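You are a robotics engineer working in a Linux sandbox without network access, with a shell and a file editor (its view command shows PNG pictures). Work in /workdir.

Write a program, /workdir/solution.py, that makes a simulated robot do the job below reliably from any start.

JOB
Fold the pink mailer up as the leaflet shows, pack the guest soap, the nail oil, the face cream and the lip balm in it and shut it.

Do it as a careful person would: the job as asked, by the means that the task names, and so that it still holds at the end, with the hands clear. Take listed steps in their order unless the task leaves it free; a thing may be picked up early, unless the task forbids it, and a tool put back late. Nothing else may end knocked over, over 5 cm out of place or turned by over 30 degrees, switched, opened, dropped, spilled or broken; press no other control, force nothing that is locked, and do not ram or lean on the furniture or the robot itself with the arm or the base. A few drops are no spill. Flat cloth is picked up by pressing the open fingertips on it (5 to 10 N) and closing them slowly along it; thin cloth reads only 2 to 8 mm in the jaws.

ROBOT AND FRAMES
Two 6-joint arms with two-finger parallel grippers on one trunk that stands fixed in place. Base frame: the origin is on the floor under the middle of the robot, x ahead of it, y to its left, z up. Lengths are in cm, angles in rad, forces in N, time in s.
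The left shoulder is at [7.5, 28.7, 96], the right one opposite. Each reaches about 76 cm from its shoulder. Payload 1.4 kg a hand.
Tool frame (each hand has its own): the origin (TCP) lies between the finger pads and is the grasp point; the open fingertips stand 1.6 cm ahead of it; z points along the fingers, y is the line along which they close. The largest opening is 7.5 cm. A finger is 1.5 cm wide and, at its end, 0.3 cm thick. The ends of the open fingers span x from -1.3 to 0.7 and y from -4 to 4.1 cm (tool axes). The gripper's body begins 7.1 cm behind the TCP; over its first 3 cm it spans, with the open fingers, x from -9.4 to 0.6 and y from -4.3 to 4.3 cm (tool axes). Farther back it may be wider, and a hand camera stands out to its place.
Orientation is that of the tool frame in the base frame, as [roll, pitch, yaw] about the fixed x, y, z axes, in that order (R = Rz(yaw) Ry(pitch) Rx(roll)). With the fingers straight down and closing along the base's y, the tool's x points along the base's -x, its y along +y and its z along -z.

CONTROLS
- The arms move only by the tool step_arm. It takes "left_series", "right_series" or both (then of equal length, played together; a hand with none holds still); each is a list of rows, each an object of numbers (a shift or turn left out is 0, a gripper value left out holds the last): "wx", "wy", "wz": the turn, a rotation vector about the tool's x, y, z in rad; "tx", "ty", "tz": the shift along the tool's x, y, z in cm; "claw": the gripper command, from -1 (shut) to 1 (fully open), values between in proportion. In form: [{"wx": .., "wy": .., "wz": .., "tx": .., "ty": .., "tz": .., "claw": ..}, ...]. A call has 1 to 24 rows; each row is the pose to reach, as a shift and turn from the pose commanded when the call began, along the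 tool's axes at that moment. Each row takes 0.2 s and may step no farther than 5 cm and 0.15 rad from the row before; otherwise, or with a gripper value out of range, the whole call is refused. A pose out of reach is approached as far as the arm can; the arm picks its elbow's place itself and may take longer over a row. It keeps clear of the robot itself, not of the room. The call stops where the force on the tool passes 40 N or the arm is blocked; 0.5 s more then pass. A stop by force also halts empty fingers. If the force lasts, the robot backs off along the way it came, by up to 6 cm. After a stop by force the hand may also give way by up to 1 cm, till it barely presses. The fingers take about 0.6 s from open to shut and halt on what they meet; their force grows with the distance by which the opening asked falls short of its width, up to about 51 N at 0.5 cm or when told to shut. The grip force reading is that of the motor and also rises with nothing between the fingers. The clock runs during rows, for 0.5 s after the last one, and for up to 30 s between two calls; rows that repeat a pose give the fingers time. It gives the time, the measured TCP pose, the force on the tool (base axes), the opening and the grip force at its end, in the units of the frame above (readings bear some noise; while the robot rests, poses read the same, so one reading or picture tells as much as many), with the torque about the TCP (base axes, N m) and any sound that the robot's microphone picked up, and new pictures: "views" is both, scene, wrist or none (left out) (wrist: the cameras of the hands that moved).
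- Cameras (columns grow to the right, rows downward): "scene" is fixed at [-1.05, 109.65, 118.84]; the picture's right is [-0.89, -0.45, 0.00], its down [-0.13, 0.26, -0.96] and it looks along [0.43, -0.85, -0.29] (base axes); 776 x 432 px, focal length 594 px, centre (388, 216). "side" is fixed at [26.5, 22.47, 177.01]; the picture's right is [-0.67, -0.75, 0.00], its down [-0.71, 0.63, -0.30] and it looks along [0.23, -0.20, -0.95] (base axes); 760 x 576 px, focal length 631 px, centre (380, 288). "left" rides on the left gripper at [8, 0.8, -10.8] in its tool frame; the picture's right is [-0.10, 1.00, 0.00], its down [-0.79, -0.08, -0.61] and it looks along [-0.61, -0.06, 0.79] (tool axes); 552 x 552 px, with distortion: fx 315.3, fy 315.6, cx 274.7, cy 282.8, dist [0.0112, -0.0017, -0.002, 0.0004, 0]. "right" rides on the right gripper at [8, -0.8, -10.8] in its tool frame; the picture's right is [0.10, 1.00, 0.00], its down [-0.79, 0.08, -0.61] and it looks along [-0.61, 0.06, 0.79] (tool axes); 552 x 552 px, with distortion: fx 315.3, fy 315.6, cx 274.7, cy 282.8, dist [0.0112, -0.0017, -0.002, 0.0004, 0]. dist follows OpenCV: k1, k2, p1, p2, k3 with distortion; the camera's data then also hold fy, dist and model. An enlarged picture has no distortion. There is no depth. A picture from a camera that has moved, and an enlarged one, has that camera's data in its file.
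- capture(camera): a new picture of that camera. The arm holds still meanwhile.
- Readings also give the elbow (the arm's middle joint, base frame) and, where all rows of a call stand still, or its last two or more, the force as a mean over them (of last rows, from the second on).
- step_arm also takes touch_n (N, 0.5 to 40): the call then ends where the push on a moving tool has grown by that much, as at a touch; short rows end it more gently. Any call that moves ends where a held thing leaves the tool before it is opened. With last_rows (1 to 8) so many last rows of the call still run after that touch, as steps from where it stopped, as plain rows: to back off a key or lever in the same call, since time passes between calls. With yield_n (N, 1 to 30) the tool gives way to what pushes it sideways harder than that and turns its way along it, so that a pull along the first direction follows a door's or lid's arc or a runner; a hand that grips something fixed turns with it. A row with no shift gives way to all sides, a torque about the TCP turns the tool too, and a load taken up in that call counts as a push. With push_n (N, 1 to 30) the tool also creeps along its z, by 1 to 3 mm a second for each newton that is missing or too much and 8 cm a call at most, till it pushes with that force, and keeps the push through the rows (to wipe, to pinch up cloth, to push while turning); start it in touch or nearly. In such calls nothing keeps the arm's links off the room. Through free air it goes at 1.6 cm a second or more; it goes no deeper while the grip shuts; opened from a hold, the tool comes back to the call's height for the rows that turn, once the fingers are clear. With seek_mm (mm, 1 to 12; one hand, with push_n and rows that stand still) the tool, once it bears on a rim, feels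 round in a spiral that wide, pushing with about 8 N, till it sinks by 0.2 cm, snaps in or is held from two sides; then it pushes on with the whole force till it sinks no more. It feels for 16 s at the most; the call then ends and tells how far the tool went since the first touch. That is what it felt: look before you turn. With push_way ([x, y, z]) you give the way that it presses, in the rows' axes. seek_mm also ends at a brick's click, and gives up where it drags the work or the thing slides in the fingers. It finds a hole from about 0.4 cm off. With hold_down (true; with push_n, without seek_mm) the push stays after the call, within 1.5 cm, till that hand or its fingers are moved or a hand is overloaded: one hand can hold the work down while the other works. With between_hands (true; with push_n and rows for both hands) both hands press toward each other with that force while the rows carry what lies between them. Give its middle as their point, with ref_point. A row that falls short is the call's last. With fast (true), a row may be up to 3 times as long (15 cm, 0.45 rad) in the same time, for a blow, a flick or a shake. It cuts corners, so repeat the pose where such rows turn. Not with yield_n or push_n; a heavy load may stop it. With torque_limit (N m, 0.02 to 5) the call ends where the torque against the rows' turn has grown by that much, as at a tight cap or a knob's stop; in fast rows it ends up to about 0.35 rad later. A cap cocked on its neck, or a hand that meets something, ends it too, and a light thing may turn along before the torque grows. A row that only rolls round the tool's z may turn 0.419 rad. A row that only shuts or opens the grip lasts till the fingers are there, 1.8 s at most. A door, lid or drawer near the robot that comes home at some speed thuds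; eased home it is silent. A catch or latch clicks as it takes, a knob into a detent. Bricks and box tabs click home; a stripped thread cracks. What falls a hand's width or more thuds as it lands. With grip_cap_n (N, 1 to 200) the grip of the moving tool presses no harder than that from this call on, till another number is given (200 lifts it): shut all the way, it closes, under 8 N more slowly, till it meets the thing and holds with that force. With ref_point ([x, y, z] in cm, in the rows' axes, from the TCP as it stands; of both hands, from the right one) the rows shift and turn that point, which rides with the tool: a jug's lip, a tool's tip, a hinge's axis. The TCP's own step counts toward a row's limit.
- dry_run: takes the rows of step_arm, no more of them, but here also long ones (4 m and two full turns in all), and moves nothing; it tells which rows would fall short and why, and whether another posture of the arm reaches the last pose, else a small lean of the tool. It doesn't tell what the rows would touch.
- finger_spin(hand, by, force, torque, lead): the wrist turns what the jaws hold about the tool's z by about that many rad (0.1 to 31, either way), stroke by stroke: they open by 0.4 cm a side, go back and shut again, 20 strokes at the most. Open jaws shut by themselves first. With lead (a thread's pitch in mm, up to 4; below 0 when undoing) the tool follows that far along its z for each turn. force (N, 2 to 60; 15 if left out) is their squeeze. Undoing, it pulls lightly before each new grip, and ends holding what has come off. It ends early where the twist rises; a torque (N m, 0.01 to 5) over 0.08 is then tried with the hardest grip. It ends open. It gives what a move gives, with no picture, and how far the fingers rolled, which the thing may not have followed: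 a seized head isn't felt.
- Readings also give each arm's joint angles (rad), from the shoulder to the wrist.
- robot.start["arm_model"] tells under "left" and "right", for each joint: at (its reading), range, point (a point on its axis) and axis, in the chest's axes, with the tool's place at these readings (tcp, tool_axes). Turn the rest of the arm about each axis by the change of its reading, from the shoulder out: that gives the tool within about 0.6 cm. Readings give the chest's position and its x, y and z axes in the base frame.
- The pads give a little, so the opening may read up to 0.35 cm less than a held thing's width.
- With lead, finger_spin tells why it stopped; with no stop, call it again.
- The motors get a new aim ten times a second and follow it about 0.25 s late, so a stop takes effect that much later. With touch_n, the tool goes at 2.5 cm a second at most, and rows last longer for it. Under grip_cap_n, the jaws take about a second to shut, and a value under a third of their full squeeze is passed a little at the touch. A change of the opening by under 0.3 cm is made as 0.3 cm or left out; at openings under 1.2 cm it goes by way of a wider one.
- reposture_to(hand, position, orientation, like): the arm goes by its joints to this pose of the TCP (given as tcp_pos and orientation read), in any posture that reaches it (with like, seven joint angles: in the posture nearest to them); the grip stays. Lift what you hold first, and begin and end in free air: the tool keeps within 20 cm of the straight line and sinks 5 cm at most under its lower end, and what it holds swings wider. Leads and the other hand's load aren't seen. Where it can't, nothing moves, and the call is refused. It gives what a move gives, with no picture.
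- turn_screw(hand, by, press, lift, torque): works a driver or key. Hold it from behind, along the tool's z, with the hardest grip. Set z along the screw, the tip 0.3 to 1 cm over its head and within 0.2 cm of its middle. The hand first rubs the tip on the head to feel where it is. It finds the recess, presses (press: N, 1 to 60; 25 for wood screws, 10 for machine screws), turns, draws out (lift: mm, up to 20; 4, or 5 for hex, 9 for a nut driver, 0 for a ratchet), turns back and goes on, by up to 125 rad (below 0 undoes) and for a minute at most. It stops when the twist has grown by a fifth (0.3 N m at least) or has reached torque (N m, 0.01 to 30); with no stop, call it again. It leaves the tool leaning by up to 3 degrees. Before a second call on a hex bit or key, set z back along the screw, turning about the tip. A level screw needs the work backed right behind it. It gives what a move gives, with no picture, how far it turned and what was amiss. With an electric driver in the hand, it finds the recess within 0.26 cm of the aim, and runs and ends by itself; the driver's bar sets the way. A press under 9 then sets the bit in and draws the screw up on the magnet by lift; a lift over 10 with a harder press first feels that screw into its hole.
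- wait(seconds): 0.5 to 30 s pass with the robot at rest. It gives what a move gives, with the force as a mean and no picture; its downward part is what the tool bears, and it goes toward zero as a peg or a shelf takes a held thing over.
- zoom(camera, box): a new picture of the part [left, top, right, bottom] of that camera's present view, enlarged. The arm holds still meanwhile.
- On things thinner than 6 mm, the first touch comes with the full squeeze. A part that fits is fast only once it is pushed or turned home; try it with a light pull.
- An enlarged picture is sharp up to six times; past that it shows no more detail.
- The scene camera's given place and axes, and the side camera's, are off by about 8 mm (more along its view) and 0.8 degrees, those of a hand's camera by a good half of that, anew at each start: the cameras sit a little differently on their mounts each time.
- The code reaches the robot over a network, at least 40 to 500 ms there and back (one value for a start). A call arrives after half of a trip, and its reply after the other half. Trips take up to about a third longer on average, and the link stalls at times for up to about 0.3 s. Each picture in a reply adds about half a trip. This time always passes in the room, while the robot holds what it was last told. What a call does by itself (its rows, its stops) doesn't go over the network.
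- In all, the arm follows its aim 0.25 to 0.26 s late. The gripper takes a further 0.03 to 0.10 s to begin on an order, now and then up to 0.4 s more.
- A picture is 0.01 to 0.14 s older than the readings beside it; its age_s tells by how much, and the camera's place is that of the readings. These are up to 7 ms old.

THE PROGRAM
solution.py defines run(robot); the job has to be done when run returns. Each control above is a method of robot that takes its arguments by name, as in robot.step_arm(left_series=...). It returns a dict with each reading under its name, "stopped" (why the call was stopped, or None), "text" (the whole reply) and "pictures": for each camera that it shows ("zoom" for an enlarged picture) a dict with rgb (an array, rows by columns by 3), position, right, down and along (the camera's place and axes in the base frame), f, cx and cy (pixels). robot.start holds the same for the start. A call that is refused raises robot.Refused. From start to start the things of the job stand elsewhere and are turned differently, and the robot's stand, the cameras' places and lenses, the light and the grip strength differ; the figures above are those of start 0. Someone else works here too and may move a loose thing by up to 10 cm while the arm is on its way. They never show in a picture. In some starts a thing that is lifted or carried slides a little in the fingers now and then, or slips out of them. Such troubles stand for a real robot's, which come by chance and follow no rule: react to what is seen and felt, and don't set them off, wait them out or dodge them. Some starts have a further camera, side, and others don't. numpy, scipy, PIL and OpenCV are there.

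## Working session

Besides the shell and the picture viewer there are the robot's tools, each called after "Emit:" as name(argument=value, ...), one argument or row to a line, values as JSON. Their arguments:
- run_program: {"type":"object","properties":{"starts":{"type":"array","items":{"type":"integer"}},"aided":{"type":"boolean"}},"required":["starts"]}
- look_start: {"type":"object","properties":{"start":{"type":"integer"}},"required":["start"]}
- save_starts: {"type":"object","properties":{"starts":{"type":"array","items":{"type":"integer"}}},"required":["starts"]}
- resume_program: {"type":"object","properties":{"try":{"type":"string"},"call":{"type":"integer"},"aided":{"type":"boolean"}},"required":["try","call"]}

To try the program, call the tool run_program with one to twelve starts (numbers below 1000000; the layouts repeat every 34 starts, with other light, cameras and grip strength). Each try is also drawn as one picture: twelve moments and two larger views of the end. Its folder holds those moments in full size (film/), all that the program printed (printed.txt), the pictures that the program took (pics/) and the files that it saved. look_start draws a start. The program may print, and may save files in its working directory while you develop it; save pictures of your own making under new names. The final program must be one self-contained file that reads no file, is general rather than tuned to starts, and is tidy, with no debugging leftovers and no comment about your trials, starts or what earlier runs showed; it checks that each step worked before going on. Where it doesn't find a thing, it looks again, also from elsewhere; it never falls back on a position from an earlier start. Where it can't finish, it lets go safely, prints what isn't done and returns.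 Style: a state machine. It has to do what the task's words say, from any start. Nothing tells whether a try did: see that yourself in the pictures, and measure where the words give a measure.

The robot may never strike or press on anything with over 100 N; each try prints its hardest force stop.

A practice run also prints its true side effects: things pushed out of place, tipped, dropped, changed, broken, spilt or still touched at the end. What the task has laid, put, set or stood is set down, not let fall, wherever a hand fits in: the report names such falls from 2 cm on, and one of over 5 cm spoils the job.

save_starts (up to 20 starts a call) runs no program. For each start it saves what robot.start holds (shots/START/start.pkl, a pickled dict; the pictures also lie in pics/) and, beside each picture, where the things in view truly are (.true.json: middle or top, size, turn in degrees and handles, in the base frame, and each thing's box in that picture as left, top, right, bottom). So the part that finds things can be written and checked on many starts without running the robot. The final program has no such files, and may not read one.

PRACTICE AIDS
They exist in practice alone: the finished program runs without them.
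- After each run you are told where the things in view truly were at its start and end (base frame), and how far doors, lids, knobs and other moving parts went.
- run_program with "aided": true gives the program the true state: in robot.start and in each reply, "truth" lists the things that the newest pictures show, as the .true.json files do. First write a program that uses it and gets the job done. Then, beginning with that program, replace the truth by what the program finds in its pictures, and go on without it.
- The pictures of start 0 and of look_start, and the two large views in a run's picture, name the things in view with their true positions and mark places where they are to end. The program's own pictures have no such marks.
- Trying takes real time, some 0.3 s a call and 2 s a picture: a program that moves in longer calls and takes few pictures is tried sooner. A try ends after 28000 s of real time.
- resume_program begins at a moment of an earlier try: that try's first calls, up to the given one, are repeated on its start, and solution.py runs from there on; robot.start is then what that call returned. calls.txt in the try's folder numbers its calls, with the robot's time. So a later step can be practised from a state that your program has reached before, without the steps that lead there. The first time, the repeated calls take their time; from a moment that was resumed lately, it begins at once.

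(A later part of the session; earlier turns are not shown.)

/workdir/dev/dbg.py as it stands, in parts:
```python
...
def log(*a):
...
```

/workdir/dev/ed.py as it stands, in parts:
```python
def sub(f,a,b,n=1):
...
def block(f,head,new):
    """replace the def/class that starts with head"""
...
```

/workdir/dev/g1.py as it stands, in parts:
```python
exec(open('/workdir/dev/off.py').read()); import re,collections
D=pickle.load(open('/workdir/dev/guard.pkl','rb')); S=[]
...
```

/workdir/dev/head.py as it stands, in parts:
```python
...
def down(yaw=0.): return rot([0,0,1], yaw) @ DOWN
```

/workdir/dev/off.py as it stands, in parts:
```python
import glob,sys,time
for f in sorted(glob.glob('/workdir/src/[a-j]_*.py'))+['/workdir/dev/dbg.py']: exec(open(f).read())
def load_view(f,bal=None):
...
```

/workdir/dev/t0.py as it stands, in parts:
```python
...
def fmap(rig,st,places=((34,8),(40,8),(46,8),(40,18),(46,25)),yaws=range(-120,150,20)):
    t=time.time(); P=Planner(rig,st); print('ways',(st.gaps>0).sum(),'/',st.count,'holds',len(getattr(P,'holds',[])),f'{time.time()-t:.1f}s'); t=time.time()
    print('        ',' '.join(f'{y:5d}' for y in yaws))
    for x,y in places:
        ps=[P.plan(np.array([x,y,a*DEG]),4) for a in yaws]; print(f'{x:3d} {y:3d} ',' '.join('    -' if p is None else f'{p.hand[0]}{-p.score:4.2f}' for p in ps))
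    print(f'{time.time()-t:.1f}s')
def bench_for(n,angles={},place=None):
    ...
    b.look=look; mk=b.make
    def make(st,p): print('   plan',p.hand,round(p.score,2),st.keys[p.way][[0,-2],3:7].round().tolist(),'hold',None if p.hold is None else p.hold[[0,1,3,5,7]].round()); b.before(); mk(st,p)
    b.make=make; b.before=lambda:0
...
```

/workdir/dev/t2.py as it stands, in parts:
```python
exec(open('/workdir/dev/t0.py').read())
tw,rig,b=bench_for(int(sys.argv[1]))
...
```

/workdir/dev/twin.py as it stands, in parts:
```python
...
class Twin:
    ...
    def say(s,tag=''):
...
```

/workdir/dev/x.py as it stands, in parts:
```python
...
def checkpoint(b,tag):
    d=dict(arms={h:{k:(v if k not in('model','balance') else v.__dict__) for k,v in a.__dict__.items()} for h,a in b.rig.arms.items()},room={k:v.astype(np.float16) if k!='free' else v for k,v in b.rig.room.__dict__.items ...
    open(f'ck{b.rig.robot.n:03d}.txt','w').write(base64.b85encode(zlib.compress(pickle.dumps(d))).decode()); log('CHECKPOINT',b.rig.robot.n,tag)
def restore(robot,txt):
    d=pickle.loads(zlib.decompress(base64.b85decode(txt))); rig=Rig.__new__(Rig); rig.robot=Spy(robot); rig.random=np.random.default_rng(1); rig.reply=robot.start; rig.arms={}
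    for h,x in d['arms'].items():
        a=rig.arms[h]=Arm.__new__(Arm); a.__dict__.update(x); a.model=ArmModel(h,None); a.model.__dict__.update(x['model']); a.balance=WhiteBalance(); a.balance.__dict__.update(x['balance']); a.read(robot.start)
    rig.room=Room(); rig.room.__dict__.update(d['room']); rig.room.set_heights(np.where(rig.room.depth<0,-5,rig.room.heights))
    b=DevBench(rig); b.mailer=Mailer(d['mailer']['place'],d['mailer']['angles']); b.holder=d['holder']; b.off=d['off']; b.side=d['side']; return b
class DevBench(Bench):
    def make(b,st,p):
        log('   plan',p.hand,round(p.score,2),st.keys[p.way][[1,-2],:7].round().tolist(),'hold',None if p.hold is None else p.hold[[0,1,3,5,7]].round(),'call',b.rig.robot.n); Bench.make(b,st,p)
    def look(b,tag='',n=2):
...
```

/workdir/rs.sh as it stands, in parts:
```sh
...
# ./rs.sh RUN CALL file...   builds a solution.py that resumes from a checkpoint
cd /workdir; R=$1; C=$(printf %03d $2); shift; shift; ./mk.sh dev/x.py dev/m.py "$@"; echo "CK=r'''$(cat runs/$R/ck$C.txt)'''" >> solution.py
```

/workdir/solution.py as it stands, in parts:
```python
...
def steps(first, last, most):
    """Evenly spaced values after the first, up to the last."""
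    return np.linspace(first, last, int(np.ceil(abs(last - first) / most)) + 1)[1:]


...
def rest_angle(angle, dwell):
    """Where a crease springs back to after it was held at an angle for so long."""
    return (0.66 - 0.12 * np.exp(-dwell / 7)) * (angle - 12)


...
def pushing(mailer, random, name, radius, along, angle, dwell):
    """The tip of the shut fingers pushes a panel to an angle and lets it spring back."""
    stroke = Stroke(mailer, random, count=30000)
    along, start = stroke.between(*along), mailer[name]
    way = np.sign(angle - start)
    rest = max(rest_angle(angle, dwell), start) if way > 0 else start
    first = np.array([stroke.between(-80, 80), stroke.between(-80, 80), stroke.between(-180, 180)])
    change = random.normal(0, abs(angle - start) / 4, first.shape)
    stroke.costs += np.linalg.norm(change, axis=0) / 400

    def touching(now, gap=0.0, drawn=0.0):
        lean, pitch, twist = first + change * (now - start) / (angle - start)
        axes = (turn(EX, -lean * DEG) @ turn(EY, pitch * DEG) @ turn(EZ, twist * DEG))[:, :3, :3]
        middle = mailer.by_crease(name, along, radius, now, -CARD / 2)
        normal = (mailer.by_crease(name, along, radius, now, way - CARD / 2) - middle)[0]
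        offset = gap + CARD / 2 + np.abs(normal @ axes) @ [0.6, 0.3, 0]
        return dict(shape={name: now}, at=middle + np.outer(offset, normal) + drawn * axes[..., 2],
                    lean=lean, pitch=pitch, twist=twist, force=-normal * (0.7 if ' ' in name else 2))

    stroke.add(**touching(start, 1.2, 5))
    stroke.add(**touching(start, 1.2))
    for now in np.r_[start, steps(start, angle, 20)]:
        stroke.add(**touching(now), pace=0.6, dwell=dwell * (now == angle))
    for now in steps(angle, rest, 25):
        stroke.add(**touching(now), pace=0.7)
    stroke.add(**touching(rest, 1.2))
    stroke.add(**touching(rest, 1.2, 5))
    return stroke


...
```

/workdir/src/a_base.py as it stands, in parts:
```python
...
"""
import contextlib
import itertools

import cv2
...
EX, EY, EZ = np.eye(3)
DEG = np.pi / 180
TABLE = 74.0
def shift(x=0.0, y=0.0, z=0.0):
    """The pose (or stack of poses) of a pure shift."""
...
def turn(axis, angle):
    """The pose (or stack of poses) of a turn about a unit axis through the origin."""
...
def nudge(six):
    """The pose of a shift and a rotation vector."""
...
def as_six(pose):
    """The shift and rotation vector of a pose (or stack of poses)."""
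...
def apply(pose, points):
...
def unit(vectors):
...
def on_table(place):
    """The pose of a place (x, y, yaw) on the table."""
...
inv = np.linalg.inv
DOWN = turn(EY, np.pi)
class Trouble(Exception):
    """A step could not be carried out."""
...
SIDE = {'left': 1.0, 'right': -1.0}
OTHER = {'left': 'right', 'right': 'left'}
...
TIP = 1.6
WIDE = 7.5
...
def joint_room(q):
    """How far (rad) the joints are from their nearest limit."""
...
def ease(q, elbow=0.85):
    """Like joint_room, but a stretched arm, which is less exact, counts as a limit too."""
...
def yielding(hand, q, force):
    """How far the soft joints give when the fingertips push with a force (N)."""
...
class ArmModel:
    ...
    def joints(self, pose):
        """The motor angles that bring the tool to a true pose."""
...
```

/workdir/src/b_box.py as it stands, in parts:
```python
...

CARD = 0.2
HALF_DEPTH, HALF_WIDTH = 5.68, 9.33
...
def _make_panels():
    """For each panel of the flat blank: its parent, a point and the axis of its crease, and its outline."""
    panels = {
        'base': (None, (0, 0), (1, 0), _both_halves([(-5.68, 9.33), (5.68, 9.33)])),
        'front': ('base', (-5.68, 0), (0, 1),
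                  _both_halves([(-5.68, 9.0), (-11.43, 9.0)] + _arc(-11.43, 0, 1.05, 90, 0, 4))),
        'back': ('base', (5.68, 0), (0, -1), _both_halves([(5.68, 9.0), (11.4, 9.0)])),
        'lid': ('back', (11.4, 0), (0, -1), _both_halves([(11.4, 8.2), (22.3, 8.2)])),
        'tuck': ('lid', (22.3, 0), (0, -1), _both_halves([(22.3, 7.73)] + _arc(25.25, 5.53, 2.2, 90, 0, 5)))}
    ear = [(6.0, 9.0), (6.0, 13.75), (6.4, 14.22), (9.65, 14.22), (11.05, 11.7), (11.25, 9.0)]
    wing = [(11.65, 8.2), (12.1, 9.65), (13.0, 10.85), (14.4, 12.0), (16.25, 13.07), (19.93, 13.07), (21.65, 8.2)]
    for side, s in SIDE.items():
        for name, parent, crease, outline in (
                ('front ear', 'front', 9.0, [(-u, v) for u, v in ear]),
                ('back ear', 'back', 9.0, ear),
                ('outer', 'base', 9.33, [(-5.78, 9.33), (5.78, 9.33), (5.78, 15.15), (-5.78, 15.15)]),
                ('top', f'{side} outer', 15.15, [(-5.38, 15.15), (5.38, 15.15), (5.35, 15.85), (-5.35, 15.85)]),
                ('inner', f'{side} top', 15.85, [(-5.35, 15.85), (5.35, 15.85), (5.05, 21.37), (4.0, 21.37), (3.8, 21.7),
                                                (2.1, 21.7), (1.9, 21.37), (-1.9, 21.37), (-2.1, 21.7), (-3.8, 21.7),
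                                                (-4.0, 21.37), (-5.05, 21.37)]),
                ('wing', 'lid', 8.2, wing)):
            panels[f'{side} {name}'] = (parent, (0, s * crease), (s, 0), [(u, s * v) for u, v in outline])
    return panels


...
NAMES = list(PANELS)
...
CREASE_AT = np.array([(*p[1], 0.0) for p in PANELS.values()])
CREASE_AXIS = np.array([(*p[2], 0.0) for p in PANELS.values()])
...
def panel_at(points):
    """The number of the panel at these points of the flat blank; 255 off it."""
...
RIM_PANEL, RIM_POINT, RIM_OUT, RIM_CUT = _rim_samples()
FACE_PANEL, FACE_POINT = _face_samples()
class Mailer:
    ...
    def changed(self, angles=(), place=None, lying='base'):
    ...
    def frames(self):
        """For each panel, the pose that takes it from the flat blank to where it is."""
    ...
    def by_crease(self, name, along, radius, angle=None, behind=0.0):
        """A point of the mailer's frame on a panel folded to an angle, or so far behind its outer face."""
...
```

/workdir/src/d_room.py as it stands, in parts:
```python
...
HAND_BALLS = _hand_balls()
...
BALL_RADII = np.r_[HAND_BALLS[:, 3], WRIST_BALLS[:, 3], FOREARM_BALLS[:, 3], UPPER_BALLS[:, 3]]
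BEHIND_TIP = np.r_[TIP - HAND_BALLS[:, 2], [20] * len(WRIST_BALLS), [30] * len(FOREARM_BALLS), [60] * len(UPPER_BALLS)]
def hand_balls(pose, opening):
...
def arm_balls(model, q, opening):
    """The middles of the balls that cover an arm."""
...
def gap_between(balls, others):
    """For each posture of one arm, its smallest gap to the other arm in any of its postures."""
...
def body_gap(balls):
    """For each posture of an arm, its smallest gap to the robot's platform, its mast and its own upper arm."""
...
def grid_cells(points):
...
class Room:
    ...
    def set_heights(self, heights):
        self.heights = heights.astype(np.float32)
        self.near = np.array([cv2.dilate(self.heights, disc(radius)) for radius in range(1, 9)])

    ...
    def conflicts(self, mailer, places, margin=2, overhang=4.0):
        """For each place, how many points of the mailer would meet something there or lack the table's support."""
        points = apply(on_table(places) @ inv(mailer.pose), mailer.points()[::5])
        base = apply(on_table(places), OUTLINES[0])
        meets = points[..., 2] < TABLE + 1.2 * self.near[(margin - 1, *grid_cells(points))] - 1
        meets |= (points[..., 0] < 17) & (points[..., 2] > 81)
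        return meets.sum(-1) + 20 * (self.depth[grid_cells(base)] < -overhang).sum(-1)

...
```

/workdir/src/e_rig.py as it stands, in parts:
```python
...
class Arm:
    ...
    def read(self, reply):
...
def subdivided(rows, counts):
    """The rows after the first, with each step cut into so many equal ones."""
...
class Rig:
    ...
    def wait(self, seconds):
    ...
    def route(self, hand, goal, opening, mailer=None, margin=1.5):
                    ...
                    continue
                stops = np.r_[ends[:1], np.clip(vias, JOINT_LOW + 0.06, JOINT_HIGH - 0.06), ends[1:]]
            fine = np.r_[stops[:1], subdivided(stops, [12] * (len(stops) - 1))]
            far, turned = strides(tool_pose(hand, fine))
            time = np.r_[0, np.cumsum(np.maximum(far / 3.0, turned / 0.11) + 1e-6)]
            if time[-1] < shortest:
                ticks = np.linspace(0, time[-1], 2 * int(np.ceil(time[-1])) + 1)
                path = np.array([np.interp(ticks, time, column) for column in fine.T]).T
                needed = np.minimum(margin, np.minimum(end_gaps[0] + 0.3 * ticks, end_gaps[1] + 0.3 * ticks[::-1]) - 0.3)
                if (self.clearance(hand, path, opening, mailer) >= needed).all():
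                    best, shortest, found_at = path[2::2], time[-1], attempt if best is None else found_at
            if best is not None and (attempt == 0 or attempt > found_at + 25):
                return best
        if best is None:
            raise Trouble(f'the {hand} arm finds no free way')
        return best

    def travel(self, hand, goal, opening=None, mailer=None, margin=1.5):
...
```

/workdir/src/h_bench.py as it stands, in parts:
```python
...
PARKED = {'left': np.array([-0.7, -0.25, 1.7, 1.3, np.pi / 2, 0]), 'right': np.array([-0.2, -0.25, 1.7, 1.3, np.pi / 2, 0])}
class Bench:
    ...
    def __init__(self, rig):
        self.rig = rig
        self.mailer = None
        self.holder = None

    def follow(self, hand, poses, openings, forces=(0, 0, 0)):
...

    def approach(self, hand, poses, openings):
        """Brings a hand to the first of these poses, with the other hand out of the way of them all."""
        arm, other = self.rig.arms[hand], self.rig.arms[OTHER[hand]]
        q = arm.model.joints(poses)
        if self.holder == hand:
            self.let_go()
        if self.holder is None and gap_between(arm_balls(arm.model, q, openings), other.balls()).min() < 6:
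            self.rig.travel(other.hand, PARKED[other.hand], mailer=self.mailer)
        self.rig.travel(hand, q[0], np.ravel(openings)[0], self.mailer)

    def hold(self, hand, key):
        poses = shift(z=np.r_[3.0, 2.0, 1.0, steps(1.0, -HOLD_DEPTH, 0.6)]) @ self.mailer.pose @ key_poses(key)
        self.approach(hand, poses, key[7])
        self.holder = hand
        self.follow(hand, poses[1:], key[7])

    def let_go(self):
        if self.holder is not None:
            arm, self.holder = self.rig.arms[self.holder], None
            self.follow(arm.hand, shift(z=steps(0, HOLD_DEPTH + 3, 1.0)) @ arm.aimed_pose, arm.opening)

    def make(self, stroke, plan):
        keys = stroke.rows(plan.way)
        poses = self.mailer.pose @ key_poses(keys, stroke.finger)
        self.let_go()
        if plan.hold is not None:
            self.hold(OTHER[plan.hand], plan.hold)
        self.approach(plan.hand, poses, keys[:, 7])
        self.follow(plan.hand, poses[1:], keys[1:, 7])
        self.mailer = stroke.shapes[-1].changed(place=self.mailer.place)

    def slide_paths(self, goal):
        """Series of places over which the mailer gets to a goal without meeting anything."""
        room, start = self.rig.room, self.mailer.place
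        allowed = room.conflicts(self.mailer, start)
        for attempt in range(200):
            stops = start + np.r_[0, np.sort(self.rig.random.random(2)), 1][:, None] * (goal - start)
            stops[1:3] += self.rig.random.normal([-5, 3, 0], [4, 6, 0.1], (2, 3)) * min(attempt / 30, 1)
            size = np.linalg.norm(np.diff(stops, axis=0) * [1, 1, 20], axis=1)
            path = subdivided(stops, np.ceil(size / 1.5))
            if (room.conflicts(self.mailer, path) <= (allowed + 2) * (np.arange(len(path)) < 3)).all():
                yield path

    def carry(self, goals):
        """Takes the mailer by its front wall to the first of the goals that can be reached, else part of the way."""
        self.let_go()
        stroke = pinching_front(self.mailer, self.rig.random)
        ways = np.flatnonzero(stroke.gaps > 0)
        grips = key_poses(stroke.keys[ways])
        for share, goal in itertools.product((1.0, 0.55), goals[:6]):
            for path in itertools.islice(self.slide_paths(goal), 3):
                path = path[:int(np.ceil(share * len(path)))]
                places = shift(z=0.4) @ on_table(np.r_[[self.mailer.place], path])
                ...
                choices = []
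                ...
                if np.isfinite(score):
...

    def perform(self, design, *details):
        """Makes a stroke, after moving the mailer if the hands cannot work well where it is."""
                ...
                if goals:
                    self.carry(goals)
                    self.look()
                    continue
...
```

```bash
cd /workdir && cat > src/f_strokes.py <<'EOF'


# ---------------------------------------------------------------- strokes

CREASE_MOMENT = 0.6  # N cm for each cm of a crease that gives way


def hand_pose(at, heading=0, lean=0, pitch=0, twist=0, outer=0):
    """The tool poses that put the fingertips at a point; angles are in degrees.

    The heading (from v) tells which way is outward. The hand leans that way, pitches in the plane of its
    fingers and twists about its own axis. The point lies `outer` cm outward of the middle between the tips.
    """
    corner = 0.6 * np.abs(np.sin(pitch * DEG))
    return (shift(*np.transpose(at)) @ turn(EZ, heading * DEG) @ turn(EX, -lean * DEG) @ shift(0, -outer, corner)
            @ turn(EY, pitch * DEG) @ shift(z=TIP) @ turn(EZ, twist * DEG) @ DOWN)


def spot(u, v, z):
    return np.column_stack(np.broadcast_arrays(u, v, z))


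def steps(first, last, most):
    """Evenly spaced values after the first, up to the last."""
    return np.linspace(first, last, int(np.ceil(abs(last - first) / most)) + 1)[1:]


def outward(name):
    """The direction in the flat blank that leads away from a panel's crease."""
    return np.cross(EZ, CREASE_AXIS[NAMES.index(name)])


def heading_of(direction):
    return np.arctan2(-direction[0], direction[1]) / DEG


def rest_angle(angle, dwell=0.0):
    """Where a crease springs back to after it was held at an angle for so long."""
    return (0.66 - 0.12 * np.exp(-dwell / 7)) * (angle - 12)


def card_gaps(mailer, poses, openings, touched=(), behind=0.0):
    """How far hands stay from the card, but for fingertips on the touched panels; gaps near the tips count for more."""
    back, radii = BEHIND_TIP[:len(HAND_BALLS)], HAND_BALLS[:, 3]
    balls = hand_balls(mailer.pose @ poses, openings)
    distance = np.minimum(mailer.distance(balls, [name for name in NAMES if name not in touched]),
                          np.where(back > behind, mailer.distance(balls, touched), np.inf))
    return ((distance - radii) * np.clip(7 / back, 1, 3)).min(-1)


@dataclasses.dataclass
class Key:
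    """A moment of a stroke: the mailer's shape, and pose, opening and push for each of the stroke's ways."""
    shape: Mailer
    pose: np.ndarray = None
    opening: np.ndarray = 0.0
    force: np.ndarray = 0.0
    touched: tuple = ()
    behind: float = 4.5
    pace: float = 1.0
    dwell: float = 0.0
    held: bool = True


class Stroke:
    """Many ways for a hand to make one stroke on the mailer, while the other hand may hold it down."""

    def __init__(self, mailer, random, count, **first):
        self.mailer, self.random, self.count = mailer, random, count
        self.hold_area = ((-11, -21), (22, 21))
        self.overhanging = False
        self.latest, self.keys = Key(mailer, **first), []
        self.gaps, self.costs = np.full(count, 9.0), np.zeros(count)

    def between(self, low, high):
        return self.random.uniform(low, high, self.count)

    def either(self, *values):
        return self.random.choice(values, self.count)

    def add(self, **changes):
        key = self.latest = dataclasses.replace(self.latest, **{'dwell': 0.0, **changes})
        key.opening, key.force = np.broadcast_to(key.opening, self.count), np.broadcast_to(key.force, (self.count, 3))
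        self.keys.append(key)
        clear = self.gaps > 0
        gaps = card_gaps(key.shape, key.pose[clear], key.opening[clear], key.touched, key.behind)
        self.gaps[clear] = np.minimum(self.gaps[clear], gaps)

    def leg(self, way, k):
        """The poses, openings and forces of the rows that lead to key k."""
        last, key = self.keys[k - 1:k + 1]
        begin, end = last.pose[way] @ shift(z=TIP), key.pose[way] @ shift(z=TIP)
        move = as_six(inv(begin) @ end)
        size = max(np.linalg.norm(move[:3]), np.linalg.norm(move[3:]) / 0.1, abs(key.opening[way] - last.opening[way]) / 1.2,
                   np.linalg.norm(key.force[way] - last.force[way]) / 2.5, 0.01)
        count = [np.ceil(size / key.pace)]
        return (np.array([begin @ nudge(six) @ shift(z=-TIP) for six in subdivided([0 * move, move], count)]),
                subdivided([last.opening[way], key.opening[way]], count), subdivided([last.force[way], key.force[way]], count))


class Hook(Stroke):
    """The pad of the outer finger catches the edge of a panel and takes it along as a level crease folds."""

    def __init__(self, mailer, random, crease, length, leans, count=600):
        super().__init__(mailer, random, count)
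        self.crease, self.length = crease, length
        self.lean, self.pitch, self.twist = self.between(*leans), self.between(-50, 50), self.either(0, 180)
        self.costs += np.abs(self.pitch) / 150

    def catch(self, panel, edge, away, opening, depth, lying='base'):
        """Comes down outside these points of the panel's edge, which faces that way in the flat blank."""
        self.panel, self.edge, self.away, self.depth, self.lying = panel, edge, away, depth, lying
        self.latest.touched, self.latest.opening = (panel,), opening
        self.move(self.mailer[self.crease], 0, gap=depth, raised=depth + 2)
        self.move(self.mailer[self.crease], 0, gap=depth)
        self.move(self.mailer[self.crease], 0, pace=0.6)

    def move(self, angle, push=1.0, gap=0.0, raised=0.0, lift=1.0, **changes):
        shape = self.mailer.changed({self.crease: angle}, lying=self.lying)
        frame = shape.frame(self.panel)
        along, normal = frame[:3, :3] @ self.away, frame[:3, 2]
        rise = np.arctan2(along[2], along @ self.away)
        slope = np.maximum((90 - self.lean) * DEG, rise)[:, None]
        tip = (apply(frame, self.edge) - self.depth * (np.cos(slope) * self.away + np.sin(slope) * EZ)
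               - CARD / 2 * normal + gap * self.away + raised * EZ)
        bending = CREASE_MOMENT * self.length / ((self.edge - CREASE_AT[NAMES.index(self.crease)]) @ self.away)[:, None]
        gripping = (2.2 + bending) * np.clip((slope - rise) / DEG / 55 - 0.35, 0, 1)
        pose = hand_pose(tip, heading_of(self.away), self.lean, self.pitch, self.twist, self.latest.opening / 2)
        self.add(**{'shape': shape, **changes}, pose=pose, force=push * (lift * bending * normal - gripping * along))

    def fold(self, angle, dwell):
        """Folds the crease to an angle, and goes back with it till it is at rest."""
        start = self.mailer[self.crease]
        rest = max(rest_angle(angle, dwell), start)
        self.move(start, lift=0)
        for now in steps(start, angle, 17):
            self.move(now, pace=0.35 if now < 20 else 0.7, dwell=dwell * (now == angle))
        for now in steps(angle, rest, 25):
            self.move(now, (now - rest) / (angle - rest), pace=1.0)
        return rest

    def leave(self, rest):
        self.move(rest, 0, gap=2.0)
        self.move(rest, 0, gap=2.5, raised=self.depth + 2.5, pace=1.5)
        return self


def at_front_edge(mailer, random, crease, lying='base'):
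    flat = mailer['front'] < 20
    stroke = Hook(mailer, random, crease, 18, (13, 25) if flat else (-10, 35))
    stroke.overhanging = flat
    edge = spot(-11.43, stroke.between(2.8, 7.3) * stroke.either(-1, 1), 0)
    stroke.catch('front', edge, -EX, WIDE if flat else 4.0, 1.3, lying)
    return stroke


def turning_page(mailer, random, angle):
    """With the lid held down, the overhanging front is lifted like a page, which breaks the back crease."""
    stroke = at_front_edge(mailer, random, 'back', 'back')
    stroke.hold_area = ((7, -12), (14.5, 12))
    rest = stroke.fold(angle, 6)
    stroke.move(rest - 5, 0)
    for now in (rest / 2, 0):
        stroke.move(now, 0, gap=1.3, held=False, touched=('front', 'base'))
    stroke.move(0, 0, gap=1.3, raised=4, shape=mailer.changed({'back': rest}))
    return stroke


def raising_front(mailer, random, angle, dwell):
    stroke = at_front_edge(mailer, random, 'front')
    if mailer['front'] < 50:
        stroke.hold_area = ((0, -7), (3.3, 7))
    return stroke.leave(stroke.fold(angle, dwell))


def raising_back(mailer, random, side, angle, dwell):
    """The back wall is folded by way of a wing of the lid, whose creases are still stiff."""
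    stroke = Hook(mailer, random, 'back', 18, (15 - min(mailer['back'], 60), 45), 1500)
    share = stroke.between(0.45, 0.7)
    stroke.catch(f'{side} wing', spot(21.65 - 1.72 * share, SIDE[side] * (8.2 + 4.87 * share), 0), EX, 4.0, 2.4)
    return stroke.leave(stroke.fold(angle, dwell))


class Pinch(Stroke):
    """The fingers take a panel by its faces and move with it."""

    def take(self, panel, at, away, pitches, depth, opening=3.5):
        self.panel, self.away, self.depth = panel, away, depth
        self.pitch = self.between(*pitches)
        self.grip = hand_pose(at - depth * away, heading_of(away), 90, self.pitch, self.either(0, 180))
        self.move(self.mailer, depth + 2.5, opening=opening, touched=(panel,), behind=depth + 3)
        self.move(self.mailer)
        self.add(opening=0.0, dwell=0.4)

    def move(self, shape, drawn=0.0, **changes):
        self.add(shape=shape, pose=shape.frame(self.panel) @ shift(*drawn * self.away) @ self.grip, **changes)

    def leave(self):
        self.add(opening=self.keys[0].opening, force=0.0, dwell=0.2, pace=1.0)
        self.move(self.latest.shape, self.depth + 2.5)
        return self


def taking_front(mailer, random, count=100):
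    stroke = Pinch(mailer, random, count, held=False)
    stroke.take('front', spot(-11.43, stroke.between(-6, 6), 0), -EX, (-50, 50), 2.8)
    stroke.costs += np.abs(stroke.pitch) / 150
    return stroke


def tilting(mailer, random, side, angle):
    """The mailer is tilted onto a side flap, which the table so bends up."""
    stroke, name = taking_front(mailer, random, 500), f'{side} outer'
    rest = rest_angle(angle, 5)
    for now in np.r_[steps(0, angle, 15), steps(angle, 0, 15)]:
        stroke.move(mailer.changed({name: now}, lying=name), dwell=5 * (now == angle))
    stroke.latest.shape = mailer.changed({name: rest})
    return stroke.leave()


def twisting_ear(mailer, random, side, angle, dwell):
    stroke, name = Pinch(mailer, random, 400), f'{side} front ear'
    stroke.take(name, spot(-11.0, SIDE[side] * stroke.between(11.8, 12.8), 0), -EX, (-45, 45), 2.0, 3.0)
    upright = mailer.changed({'front': min(mailer['front'], 88)})
    for now in steps(mailer[name], angle, 20):
        stroke.move(upright.changed({name: now}), dwell=dwell * (now == angle), touched=(name, 'front'))
    for now in steps(angle, rest_angle(angle, dwell), 20):
        stroke.move(upright.changed({name: now}))
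    return stroke.leave()


def pushing(mailer, random, name, radius, along, angle, dwell):
    """The tip of the shut fingers pushes a panel to an angle and lets it spring back."""
    stroke = Stroke(mailer, random, 30000, touched=(name,), behind=1.5)
    along, start = stroke.between(*along), mailer[name]
    way = np.sign(angle - start)
    rest = max(rest_angle(angle, dwell), start) if way > 0 else start
    first = np.array([stroke.between(-80, 80), stroke.between(-80, 80), stroke.between(-180, 180)])
    change = random.normal(0, abs(angle - start) / 4, first.shape)
    stroke.costs += np.linalg.norm(change, axis=0) / 400

    def move(now, push=0.0, gap=0.0, drawn=0.0, **changes):
        lean, pitch, twist = first + change * (now - start) / (angle - start)
        pose = turn(EX, -lean * DEG) @ turn(EY, pitch * DEG) @ turn(EZ, twist * DEG)
        middle = mailer.by_crease(name, along, radius, now, -CARD / 2)
        normal = (mailer.by_crease(name, along, radius, now, way - CARD / 2) - middle)[0]
        offset = gap + CARD / 2 + np.abs(normal @ pose[:, :3, :3]) @ [0.6, 0.3, 0]
        stroke.add(shape=mailer.changed({name: now}), force=-normal * push, **changes,
                   pose=shift(*(middle + np.outer(offset, normal)).T) @ pose @ shift(z=TIP + drawn) @ DOWN)

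    move(start, gap=1.2, drawn=5)
    move(start, gap=1.2)
    for now in np.r_[start, steps(start, angle, 20)]:
        move(now, 0.8, pace=0.6, dwell=dwell * (now == angle))
    for now in steps(angle, rest, 25):
        move(now, pace=0.7)
    move(rest, gap=1.2)
    move(rest, gap=1.2, drawn=5, pace=1.2)
    return stroke


def rolling_side(mailer, random, side):
    """The inner finger pushes a side flap up and over the ears, then both fingers squeeze the double wall."""
    names = [f'{side} {part}' for part in ('outer', 'top', 'inner')]
    stroke = Stroke(mailer, random, 600, touched=names)
    stroke.hold_area = ((-5, -7.5), (5, 7.5))
    u, pitch, twist, slant = stroke.between(-1, 1.5), stroke.between(-45, 45), stroke.either(0, 180), stroke.between(15, 40)

    def move(angles, at, lean, opening, **changes):
        pose = hand_pose(spot(u, SIDE[side] * at.real, at.imag), heading_of(SIDE[side] * EY), lean, pitch, twist, -opening / 2)
        stroke.add(shape=mailer.changed(zip(names, angles)), pose=pose, opening=opening, **changes)

    start = [mailer[name] for name in names]
    for k, now in enumerate(np.r_[start[0], steps(start[0], 90, 15)]):
        angles = [now, *start[1:]]
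        edge = mailer.changed({names[0]: now}).frame(names[2]) @ [0, SIDE[side] * 21.37, 0, 1]
        slope = np.maximum(102 - slant, sum(angles)) * DEG
        tip = complex(abs(edge[1]), edge[2]) - (2.0 + 0.45j) * np.exp(1j * slope)
        if k == 0:
            move(angles, tip + 2.5 + 4j, slant, 0.0)
            move(angles, tip + 2.0, slant, 0.0)
        move(angles, tip, slant, np.interp(now, [45, 90], [0, 5]), pace=0.8)
    move((90, 45, 0), 6.4 + 8.9j, 20, 5.0, pace=0.5)
    move((90, 90, 0), 5.3 + 6.3j, 20, 5.0)
    move((90, 90, 25), 5.2 + 4.6j, 10, 5.0)
    move((90, 90, 45), 5.6 + 3.2j, 0, 4.6)
    move((90, 90, 70), 7.0 + 2.2j, 0, 3.0)
    move((90, 90, 90), 8.45 + 1.9j, 0, 1.05)
    move((90, 90, 90), 8.98 + 1.9j, 0, 0.0, dwell=2)
    move((90, 90, 90), 7.0 + 1.9j, 0, 4.0, pace=1.0)
    move((90, 90, 90), 7.0 + 8.5j, 0, 4.0)
    return stroke
EOF
cat > src/g_plan.py <<'EOF'


# ---------------------------------------------------------------- planning

HOLD_FORCE = np.array([0, 0, -13.0])
HOLD_TWIST = 8.0  # N cm that a hold bears for each cm between its fingers


def worth(margins):
    """Rates margins that are scaled so that 1 is plenty; any that is used up rules a choice out."""
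    margins = np.nan_to_num(np.array(np.broadcast_arrays(*margins)), nan=-1.0)
    return np.where(margins.min(0) > 0, -(np.maximum(1 - margins, 0)**2).sum(0), -np.inf)


@dataclasses.dataclass
class Plan:
    """A hand and a way for a stroke, and the pose and opening with which the other hand holds the card down."""
    score: float
    place: np.ndarray
    hand: str
    way: int
    hold: tuple


class Planner:
    """Chooses among the ways of one stroke, wherever the mailer lies."""

    def __init__(self, rig, stroke):
        self.rig, self.stroke, self.held = rig, stroke, stroke.keys[0].held
        merits = worth([stroke.gaps / 1.2]) - stroke.costs
        self.ways = np.argsort(-merits)[:min(np.isfinite(merits).sum(), 3000)]
        self.merits = merits[self.ways]
        self.poses, self.openings, self.forces = (
            np.stack([getattr(key, part)[self.ways] for key in stroke.keys], 1) for part in ('pose', 'opening', 'force'))
        holds = []
        while self.held and len(holds) < 30 and sum(len(found[0]) for found in holds) < 3000:
            holds.append(self._some_holds())
        self.holds = [np.concatenate(part) for part in zip(*holds)]

    def _some_holds(self, count=6000):
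        """Poses and openings with both fingertips on card that stays flat, and the hand's gaps to what moves."""
        shapes = sorted((key.shape for key in self.stroke.keys if key.held), key=lambda shape: -shape.angles.sum())
        flat = np.flatnonzero(np.all([shape.frames()[:, 2, 2] > np.cos(8 * DEG) for shape in shapes], 0))
        low, high = self.stroke.hold_area
        u, v, heading, pitch, openings = self.rig.random.uniform([*low, -180, -56, 2], [*high, 180, 30, 7], (count, 5)).T
        poses, gaps = hand_pose(spot(u, v, CARD), heading, 0, pitch), np.full(count, 9.0)
        for x, y in itertools.product((-1, 1), (-1j, 1j)):
            corner = u + 1j * v + (x + y * (openings / 2 + 0.7)) * np.exp(1j * heading * DEG)
            gaps[~np.isin(panel_at(np.c_[corner.real, corner.imag]), flat)] = 0
        for shape in shapes[::2] + shapes[-1:]:
            clear = gaps > 0.3
            gaps[clear] = np.minimum(gaps[clear], card_gaps(shape, poses[clear], openings[clear], np.array(NAMES)[flat], 6))
        return poses[gaps > 0.3], openings[gaps > 0.3], gaps[gaps > 0.3]

    def room_gaps(self, balls):
        """Gaps to the room and the robot; the fingers may touch the bare table."""
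        gaps = self.rig.room.gaps(balls)
        touching = (gaps >= balls[..., 2] - BALL_RADII - TABLE - 0.01) & (gaps > -0.1) & (BEHIND_TIP < 6)
        return np.minimum(np.where(touching, 9.0, gaps).min(-1), body_gap(balls))

    def _workers(self, hand, place, most):
        """The best ways for a hand on its own: their scores, numbers and balls."""
        model, count = self.rig.arms[hand].model, len(self.stroke.keys)
        left = np.arange(len(self.ways))
        for key in (0, -1, count // 3, 2 * count // 3):
            left = left[ease(model.joints(on_table(place) @ self.poses[left, key])) > 0.04]
        q = model.joints(on_table(place) @ self.poses[left[:20 * most]])
        room = ease(q).min(1)
        rows = np.flatnonzero((room > 0.03) & (np.abs(np.diff(q, axis=1)).max((1, 2)) < 1.5))
        balls = arm_balls(model, q[rows], self.openings[left[rows]])
        scores = worth([room[rows] / 0.2, self.room_gaps(balls).min(1) / 1.5]) + self.merits[left[rows]]
        return [(scores[k], left[rows[k]], balls[k]) for k in np.argsort(-scores)[:most] if np.isfinite(scores[k])]

    def _holders(self, hand, place, most):
        """Holds that a hand can take on its own: their scores, numbers and balls."""
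        model, (poses, openings, gaps) = self.rig.arms[hand].model, self.holds
        off_base = np.maximum(np.abs(poses[:, :2, 3]) - [HALF_DEPTH, HALF_WIDTH], 0).max(1)
        poses = on_table(place) @ poses
        room = ease(model.joints(shift(z=-2.5) @ poses), 0.6)
        rows = np.flatnonzero((room > 0.02) & (self.rig.room.depth[grid_cells(poses[:, :3, 3])] > 1 + openings / 2))
        rows = rows[np.argsort(-np.minimum(room[rows], 0.2), kind='stable')[:most]]
        q = model.joints(poses[rows])
        balls, room = arm_balls(model, q, openings[rows]), np.fmin(room[rows], joint_room(q + yielding(hand, q, HOLD_FORCE)))
        return worth([room / 0.2, self.room_gaps(balls) / 1.5, gaps[rows] / 2.0]) - off_base[rows] / 80, rows, balls

    def plan(self, place, effort=12):
        """The best plan with the mailer at a place, or None."""
        best = None
        for hand in SIDE:
            workers = self._workers(hand, place, effort)
            if workers and self.held:
                hold_scores, holds, hold_balls = self._holders(OTHER[hand], place, 25 * effort)
                poses, openings = self.holds[0][holds], self.holds[1][holds]
                if not np.isfinite(hold_scores).any():
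                    continue
            for score, row, balls in workers:
                hold = None
                if self.held:
                    levers = self.poses[row, :, :3, 3] - poses[:, None, :3, 3]
                    strain = np.abs(np.cross(levers, self.forces[row])[..., 2]).max(1) / (HOLD_TWIST * openings)
                    scores = hold_scores + worth([(gap_between(hold_balls, balls) - 1.5) / 3, (1 - strain) / 0.7])
                    score, hold = score + scores.max(), (poses[scores.argmax()], openings[scores.argmax()])
                if np.isfinite(score) and (best is None or score > best.score):
                    best = Plan(score, place, hand, self.ways[row], hold)
        return best

    def other_places(self, wanted=15):
        """Plans with the mailer moved to where there is room for it, the best first."""
        mailer, random, room = self.stroke.mailer, self.rig.random, self.rig.room
        places = random.uniform([24, -4, -130 * DEG], [54, 36, 150 * DEG], (200000 if self.stroke.overhanging else 5000, 3))
        if self.stroke.overhanging:
            depths = room.depth[grid_cells(apply(on_table(places), spot(-11.43, [-6, 6], 0)))].min(1)
            places = places[(depths < -2) & (depths > -5) & (np.abs(places[:, 2]) < 50 * DEG)]
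        places = places[room.conflicts(mailer, places, 3, 1.0) == 0]
        costs = (np.abs(places[:, 2] - mailer.place[2]) / 5 + np.abs(places[:, 2] - 20 * DEG) / 8
                 + np.linalg.norm(places[:, :2] - mailer.place[:2], axis=1) / 150
                 + np.linalg.norm(places[:, :2] - [34, 4], axis=1) / 80)
        plans = []
        for k in np.argsort(costs + random.uniform(0, 0.3, len(costs)))[:900]:
            plan = self.plan(places[k], 4)
            if plan is not None:
                plans.append((plan.score - costs[k], plan))
                if sum(plan.score > -0.6 for _, plan in plans) + len(plans) / 5 > wanted:
                    break
        return [plan for _, plan in sorted(plans, key=lambda entry: -entry[0])]
EOF
python - <<'EOF'
exec(open('dev/ed.py').read())
sub('a','import contextlib\n','import contextlib\nimport dataclasses\n')
sub('b','CARD = 0.2','CARD = 0.2') if 'CARD = 0.2' in open('src/b_box.py').read() else 0
block('h','def hold(','''
    def hold(self, hand, pose, opening):
        heights = np.r_[3.0, 2.0, 1.2, 0.6, 0.2, np.zeros(6)]
        poses = shift(z=heights) @ self.mailer.pose @ pose
        self.approach(hand, poses, opening)
        self.holder, self.held = hand, poses[-1]
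        self.follow(hand, poses, opening, np.clip(np.arange(-4, 7) / 6, 0, 1)[:, None] * HOLD_FORCE)
''')
block('h','def let_go(','''
    def let_go(self):
        if self.holder is not None:
            arm, self.holder = self.rig.arms[self.holder], None
            self.follow(arm.hand, shift(z=[0, 0, 0, 0.5, 1.5, 3]) @ self.held, arm.opening,
                        np.outer([0.6, 0.3, 0, 0, 0, 0], HOLD_FORCE))
''')
block('h','def make(','''
    def make(self, stroke, plan):
        self.let_go()
        if plan.hold is not None:
            self.hold(OTHER[plan.hand], *plan.hold)
        self.approach(plan.hand, self.mailer.pose @ np.array([key.pose[plan.way] for key in stroke.keys]),
                      np.array([key.opening[plan.way] for key in stroke.keys]))
        self.play(stroke, plan.hand, plan.way)

    def play(self, stroke, hand, way, first=1):
        """Goes through a stroke's keys, in as few calls as its pauses allow."""
        legs = []
        for k, key in list(enumerate(stroke.keys))[first:]:
            legs.append(stroke.leg(way, k))
            last = key is stroke.keys[-1]
            letting_go = not last and key.held and not stroke.keys[k + 1].held
            if last or letting_go or key.dwell:
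                poses, openings, forces = map(np.concatenate, zip(*legs))
                self.follow(hand, self.mailer.pose @ poses, openings, forces @ self.mailer.pose[:3, :3].T)
                self.mailer, legs = key.shape.changed(place=self.mailer.place, lying=key.shape.lying), []
            if key.dwell >= 1:
                self.rig.wait(key.dwell - 0.5)
            if letting_go:
                self.let_go()
                self.rig.travel(OTHER[hand], PARKED[OTHER[hand]], mailer=self.mailer)
''')
block('h','def carry(','''
    def slides(self, goals):
        """Paths to the goals, best first, and then paths that go only part of the way."""
        for share, goal in itertools.product((1.0, 0.55, 0.3), goals[:6]):
            for path in itertools.islice(self.slide_paths(goal), 3):
                yield np.r_[[self.mailer.place], path[:int(np.ceil(share * len(path)))]]

    def carry(self, goals):
        """Takes the mailer by its front wall toward one of the goals."""
        self.let_go()
        stroke = taking_front(self.mailer, self.rig.random).leave()
        planner = Planner(self.rig, stroke)
        for path in self.slides(goals):
            places, clear, grips = shift(z=0.3) @ on_table(path), planner.poses[:, :1], planner.poses[:, 2:3]
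            poses = np.concatenate([places[0] @ clear, places[::3] @ grips, places[-1] @ clear], 1)
            choices = []
            for hand, arm in self.rig.arms.items():
                q = arm.model.joints(poses)
                gaps = planner.room_gaps(arm_balls(arm.model, q, 3.5)).min(1)
                scores = worth([ease(q).min(1) / 0.2, gaps / 1.5, 1.5 - np.abs(np.diff(q, axis=1)).max((1, 2))]) + planner.merits
                choices.append((scores.max(), hand, scores.argmax()))
            score, hand, row = max(choices)
            if np.isfinite(score):
                way, leaving, stroke.keys = planner.ways[row], stroke.keys[2:], stroke.keys[:3]
                self.approach(hand, poses[row], 3.5)
                self.play(stroke, hand, way)
                self.follow(hand, places @ grips[row], 0.0)
                self.mailer, stroke.keys = self.mailer.changed(place=path[-1]), leaving
                return self.play(stroke, hand, way)
        raise Trouble('the mailer cannot be carried to a better place')

    def _draggers(self, hand, path, count=300):
        """Ways for shut fingertips to ride on the flat blank along a path: their scores, points, poses and balls."""
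        rig, model = self.rig, self.rig.arms[hand].model
        points = rig.random.permutation(FACE_POINT[cdist(FACE_POINT, RIM_POINT[RIM_CUT]).min(1) > 2])[:count] + CARD * EZ
        points = points[self.mailer.distance(apply(self.mailer.pose, points)) < 0.3]
        tips = np.swapaxes(apply(on_table(path), points), 0, 1)
        bearing = np.arctan2(tips[..., 1] - 30 * SIDE[hand], tips[..., 0] - 6) / DEG
        pitch = rig.random.uniform(-25, 5, (len(points), 1)) - np.clip(np.hypot(tips[..., 1] - 30 * SIDE[hand], tips[..., 0] - 6).max(1, keepdims=True) - 44, 0, 8)
        poses = hand_pose(tips.reshape(-1, 3), bearing.ravel(), 0, np.broadcast_to(pitch, bearing.shape).ravel()).reshape(*bearing.shape, 4, 4)
        q = model.joints(poses)
        balls = arm_balls(model, q, 0.0)
        room = np.minimum(np.where(BEHIND_TIP < 6, 9, rig.room.gaps(balls)).min(-1), body_gap(balls)).min(1)
        scores = worth([ease(q, 0.7).min(1) / 0.2, room / 1.5, (rig.room.depth[grid_cells(tips)].min(1) - 1.5) / 2])
        return [part[np.isfinite(scores)][:60] for part in (scores, points, poses, balls)]

    def drag(self, goals):
        """Both hands press lightly on the flat blank and slide it toward one of the goals."""
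        self.let_go()
        for path in self.slides(goals):
            left, right = (self._draggers(hand, path) for hand in SIDE)
            scores = left[0][:, None] + right[0] + worth([(cdist(left[1], right[1]) - 12) / 12])
            for i, j in np.transpose(np.unravel_index(np.argsort(-scores, None), scores.shape))[:300]:
                if np.isfinite(scores[i, j]) and all(gap_between(a, b) > 3 for a, b in zip(left[3][i], right[3][j])):
                    self._slide({'left': left[2][i], 'right': right[2][j]})
                    self.mailer = self.mailer.changed(place=path[-1])
                    return
        raise Trouble('the blank cannot be slid to a better place')

    def _slide(self, tracks):
        paths = {}
        for hand, track in tracks.items():
            self.approach(hand, shift(z=3) @ track[:1], 0.0, park=hand == 'left')
            pull = 3.3 * unit(np.gradient(track[:, :3, 3], axis=0)) - 5 * EZ
            landing = shift(z=[2, 1.2, 0.6, 0.2, 0, 0, 0])
            pressing = np.outer([0, 0, 0, 0, 0, 2.5, 5], -EZ)
            q = self.rig.arms[hand].model.joints(np.r_[landing @ track[0], track, landing[::-1] @ track[-1], [shift(z=3.5) @ track[-1]]])
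            paths[hand] = np.c_[q + yielding(hand, q, np.r_[pressing, pull, pressing[::-1], [0 * EZ]]), np.zeros(len(q))]
        self.rig.play(paths)
''')
sub('h','def approach(self, hand, poses, openings):','def approach(self, hand, poses, openings, park=True):')
sub('h','if self.holder is None and gap_between','if park and self.holder is None and gap_between')
sub('h','                    self.carry(goals)\n',"                    (self.carry if self.mailer['front'] > 45 else self.drag)(goals)\n")
sub('h','        self.holder = None\n','        self.holder = self.held = None\n')
s=open('dev/t0.py').read()
s=s.replace("len(getattr(P,'holds',[]))","len(P.holds[0]) if P.holds else 0").replace("print('   plan',p.hand,round(p.score,2),st.keys[p.way][[0,-2],3:7].round().tolist(),'hold',None if p.hold is None else p.hold[[0,1,3,5,7]].round())","print(plan_text(st,p))")
open('dev/t0.py','w').write(s)
open('dev/dbg.py','a').write('''
def pose_text(P): return f"{np.round((P@[0,0,TIP,1])[:3],1).tolist()} up{np.round(-P[:3,2]*10).astype(int).tolist()} cam{np.round(P[:3,0]*10).astype(int).tolist()}".replace(', ',',')
def plan_text(st,p): return f"   plan {p.hand} {p.score:.2f} {pose_text(st.keys[1].pose[p.way])}"+('' if p.hold is None else f" hold {pose_text(p.hold[0])} {p.hold[1]:.1f}")
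''')
sub('dev/x.py',"log('   plan',p.hand,round(p.score,2),st.keys[p.way][[1,-2],:7].round().tolist(),'hold',None if p.hold is None else p.hold[[0,1,3,5,7]].round(),'call',b.rig.robot.n)","log(plan_text(st,p),'call',b.rig.robot.n)")
sub('dev/x.py',"holder=b.holder,","holder=b.holder,held=b.held,")
sub('dev/x.py',"b.holder=d['holder'];","b.holder=d['holder']; b.held=d.get('held');")
EOF
cat > /tmp/a.py <<'EOF'
exec(open('/workdir/dev/t0.py').read())
n=int(sys.argv[1]); tw,rig,b=bench_for(n); tw.say(); t=time.time()
b.perform(turning_page,75); b.look(); print(time.time()-t)
b.perform(raising_front,150,10); b.look(); print(time.time()-t)
b.perform(raising_back,'left',148,10); b.look(); print(time.time()-t)
EOF
python /tmp/a.py 4
```

```text
Traceback (most recent call last):
  File "/tmp/a.py", line 2, in <module>
    n=int(sys.argv[1]); tw,rig,b=bench_for(n); tw.say(); t=time.time()
                                 ~~~~~~~~~^^^
  File "<string>", line 14, in bench_for
  File "<string>", line 158, in travel
  File "<string>", line 129, in route
  File "<string>", line 120, in clearance
  File "<string>", line 72, in gaps
IndexError: index 9 is out of bounds for axis 0 with size 8
```

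```bash
cd /workdir && sed -i 's/for radius in range(1, 9)\]/for radius in range(1, 10)]/' src/d_room.py && python - <<'EOF'
exec(open('dev/ed.py').read())
sub('dev/off.py',"exec(open(f).read())","exec(compile(open(f).read(),f,'exec'))")
EOF
python /tmp/a.py 4
```

```text
Traceback (most recent call last):
  File "/tmp/a.py", line 2, in <module>
    n=int(sys.argv[1]); tw,rig,b=bench_for(n); tw.say(); t=time.time()
                                 ~~~~~~~~~^^^
  File "<string>", line 14, in bench_for
  File "/workdir/src/e_rig.py", line 158, in travel
    path = self.route(hand, goal, opening, mailer, margin)
  File "/workdir/src/e_rig.py", line 129, in route
    end_poses, end_gaps = arm.model.tool(ends), self.clearance(hand, ends, opening, mailer)
                                                ~~~~~~~~~~~~~~^^^^^^^^^^^^^^^^^^^^^^^^^^^^^
  File "/workdir/src/e_rig.py", line 120, in clearance
    gap = np.min([self.room.gaps(balls).min(-1), body_gap(balls), gap_between(balls, self.arms[OTHER[hand]].balls()) - 1.5], 0)
                  ~~~~~~~~~~~~~~^^^^^^^
  File "/workdir/src/d_room.py", line 72, in gaps
    under = self.near[(np.ceil(BALL_RADII).astype(int), *grid_cells(balls))]
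            ~~~~~~~~~^^^^^^^^^^^^^^^^^^^^^^^^^^^^^^^^^^^^^^^^^^^^^^^^^^^^^^^
IndexError: index 9 is out of bounds for axis 0 with size 9
```

```bash
cd /workdir && python - <<'EOF'
exec(open('dev/ed.py').read())
sub('d',"range(1, 10)","range(11)"); sub('d',"np.ceil(BALL_RADII)","np.ceil(BALL_RADII + 0.6)"); sub('d',"(margin - 1, ","(margin, ")
EOF
python /tmp/a.py 4
```

```text
Still running in the background as job /tmp/bash_jobs.1000/01b293fdf85b (pid 4540).
```

```bash
cd /workdir && kill -INT -- -$(cat /tmp/bash_jobs.1000/01b293fdf85b/pid); sleep 2; cat /tmp/bash_jobs.1000/01b293fdf85b/std*|tail -30; cat > /tmp/b.py <<'EOF'
exec(open('/workdir/dev/t0.py').read())
n=int(sys.argv[1]); tw,rig,b=bench_for(n); tw.say(); t=time.time()
st=turning_page(b.mailer,rig.random,75); print(time.time()-t,len(st.keys))
fmap(rig,st,((35,8),(35,15),(37,15),(37,22)),range(-40,50,10))
EOF
timeout 200 python -u /tmp/b.py 4
```

```text
Traceback (most recent call last):
  File "/tmp/a.py", line 4, in <module>
    b.perform(raising_front,150,10); b.look(); print(time.time()-t)
    ~~~~~~~~~^^^^^^^^^^^^^^^^^^^^^^
  File "/workdir/src/h_bench.py", line 156, in perform
    goals = [other.place for other in planner.other_places() if plan is None or other.score > plan.score + 0.4]
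                                      ~~~~~~~~~~~~~~~~~~~~^^
  File "/workdir/src/g_plan.py", line 120, in other_places
    plan = self.plan(places[k], 4)
  File "/workdir/src/g_plan.py", line 101, in plan
    scores = hold_scores + worth([(gap_between(hold_balls, balls) - 1.5) / 3, (1 - strain) / 0.7])
                                   ~~~~~~~~~~~^^^^^^^^^^^^^^^^^^^
  File "/workdir/src/d_room.py", line 40, in gap_between
    distance = (cdist(balls.reshape(-1, 3), others) - np.resize(BALL_RADII, len(others))).min(1)
                ~~~~~^^^^^^^^^^^^^^^^^^^^^^^^^^^^^^
KeyboardInterrupt
   6.2  (42.20 14.60 -5.0) tilt 0 
  18.9  (37.47 10.75 -4.6) tilt 0 
   plan left -0.26 [-8.8,-3.6,0.5] up[-4,3,9] cam[1,10,-2] hold [11.7,-11.9,0.5] up[1,-5,8] cam[1,-8,-5] 6.1
  57.6  (37.69 10.90 -5.6) tilt 0 back=38 lid=-1
11.093434572219849
  70.1  (36.20 17.00 -11.8) tilt 0 back=38 lid=-1
   6.2  (42.20 14.60 -5.0) tilt 0 
0.06174039840698242 15
ways 539 / 600 holds 3708 0.2s
           -40   -30   -20   -10     0    10    20    30    40
 35   8  l0.26 l0.44 l0.28 l0.13 l0.15 r0.28 l0.68 r0.85 r0.39
 35  15  l0.26 l0.24 l0.30 l0.37 l0.15 r0.33 r0.56     -     -
 37  15  l0.20 l0.48 l0.23 l0.28 l0.29 l0.27 l1.14     -     -
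 37  22  l0.15 l0.24 l0.45 l0.31 l0.17 l1.09     -     -     -
6.1s
```

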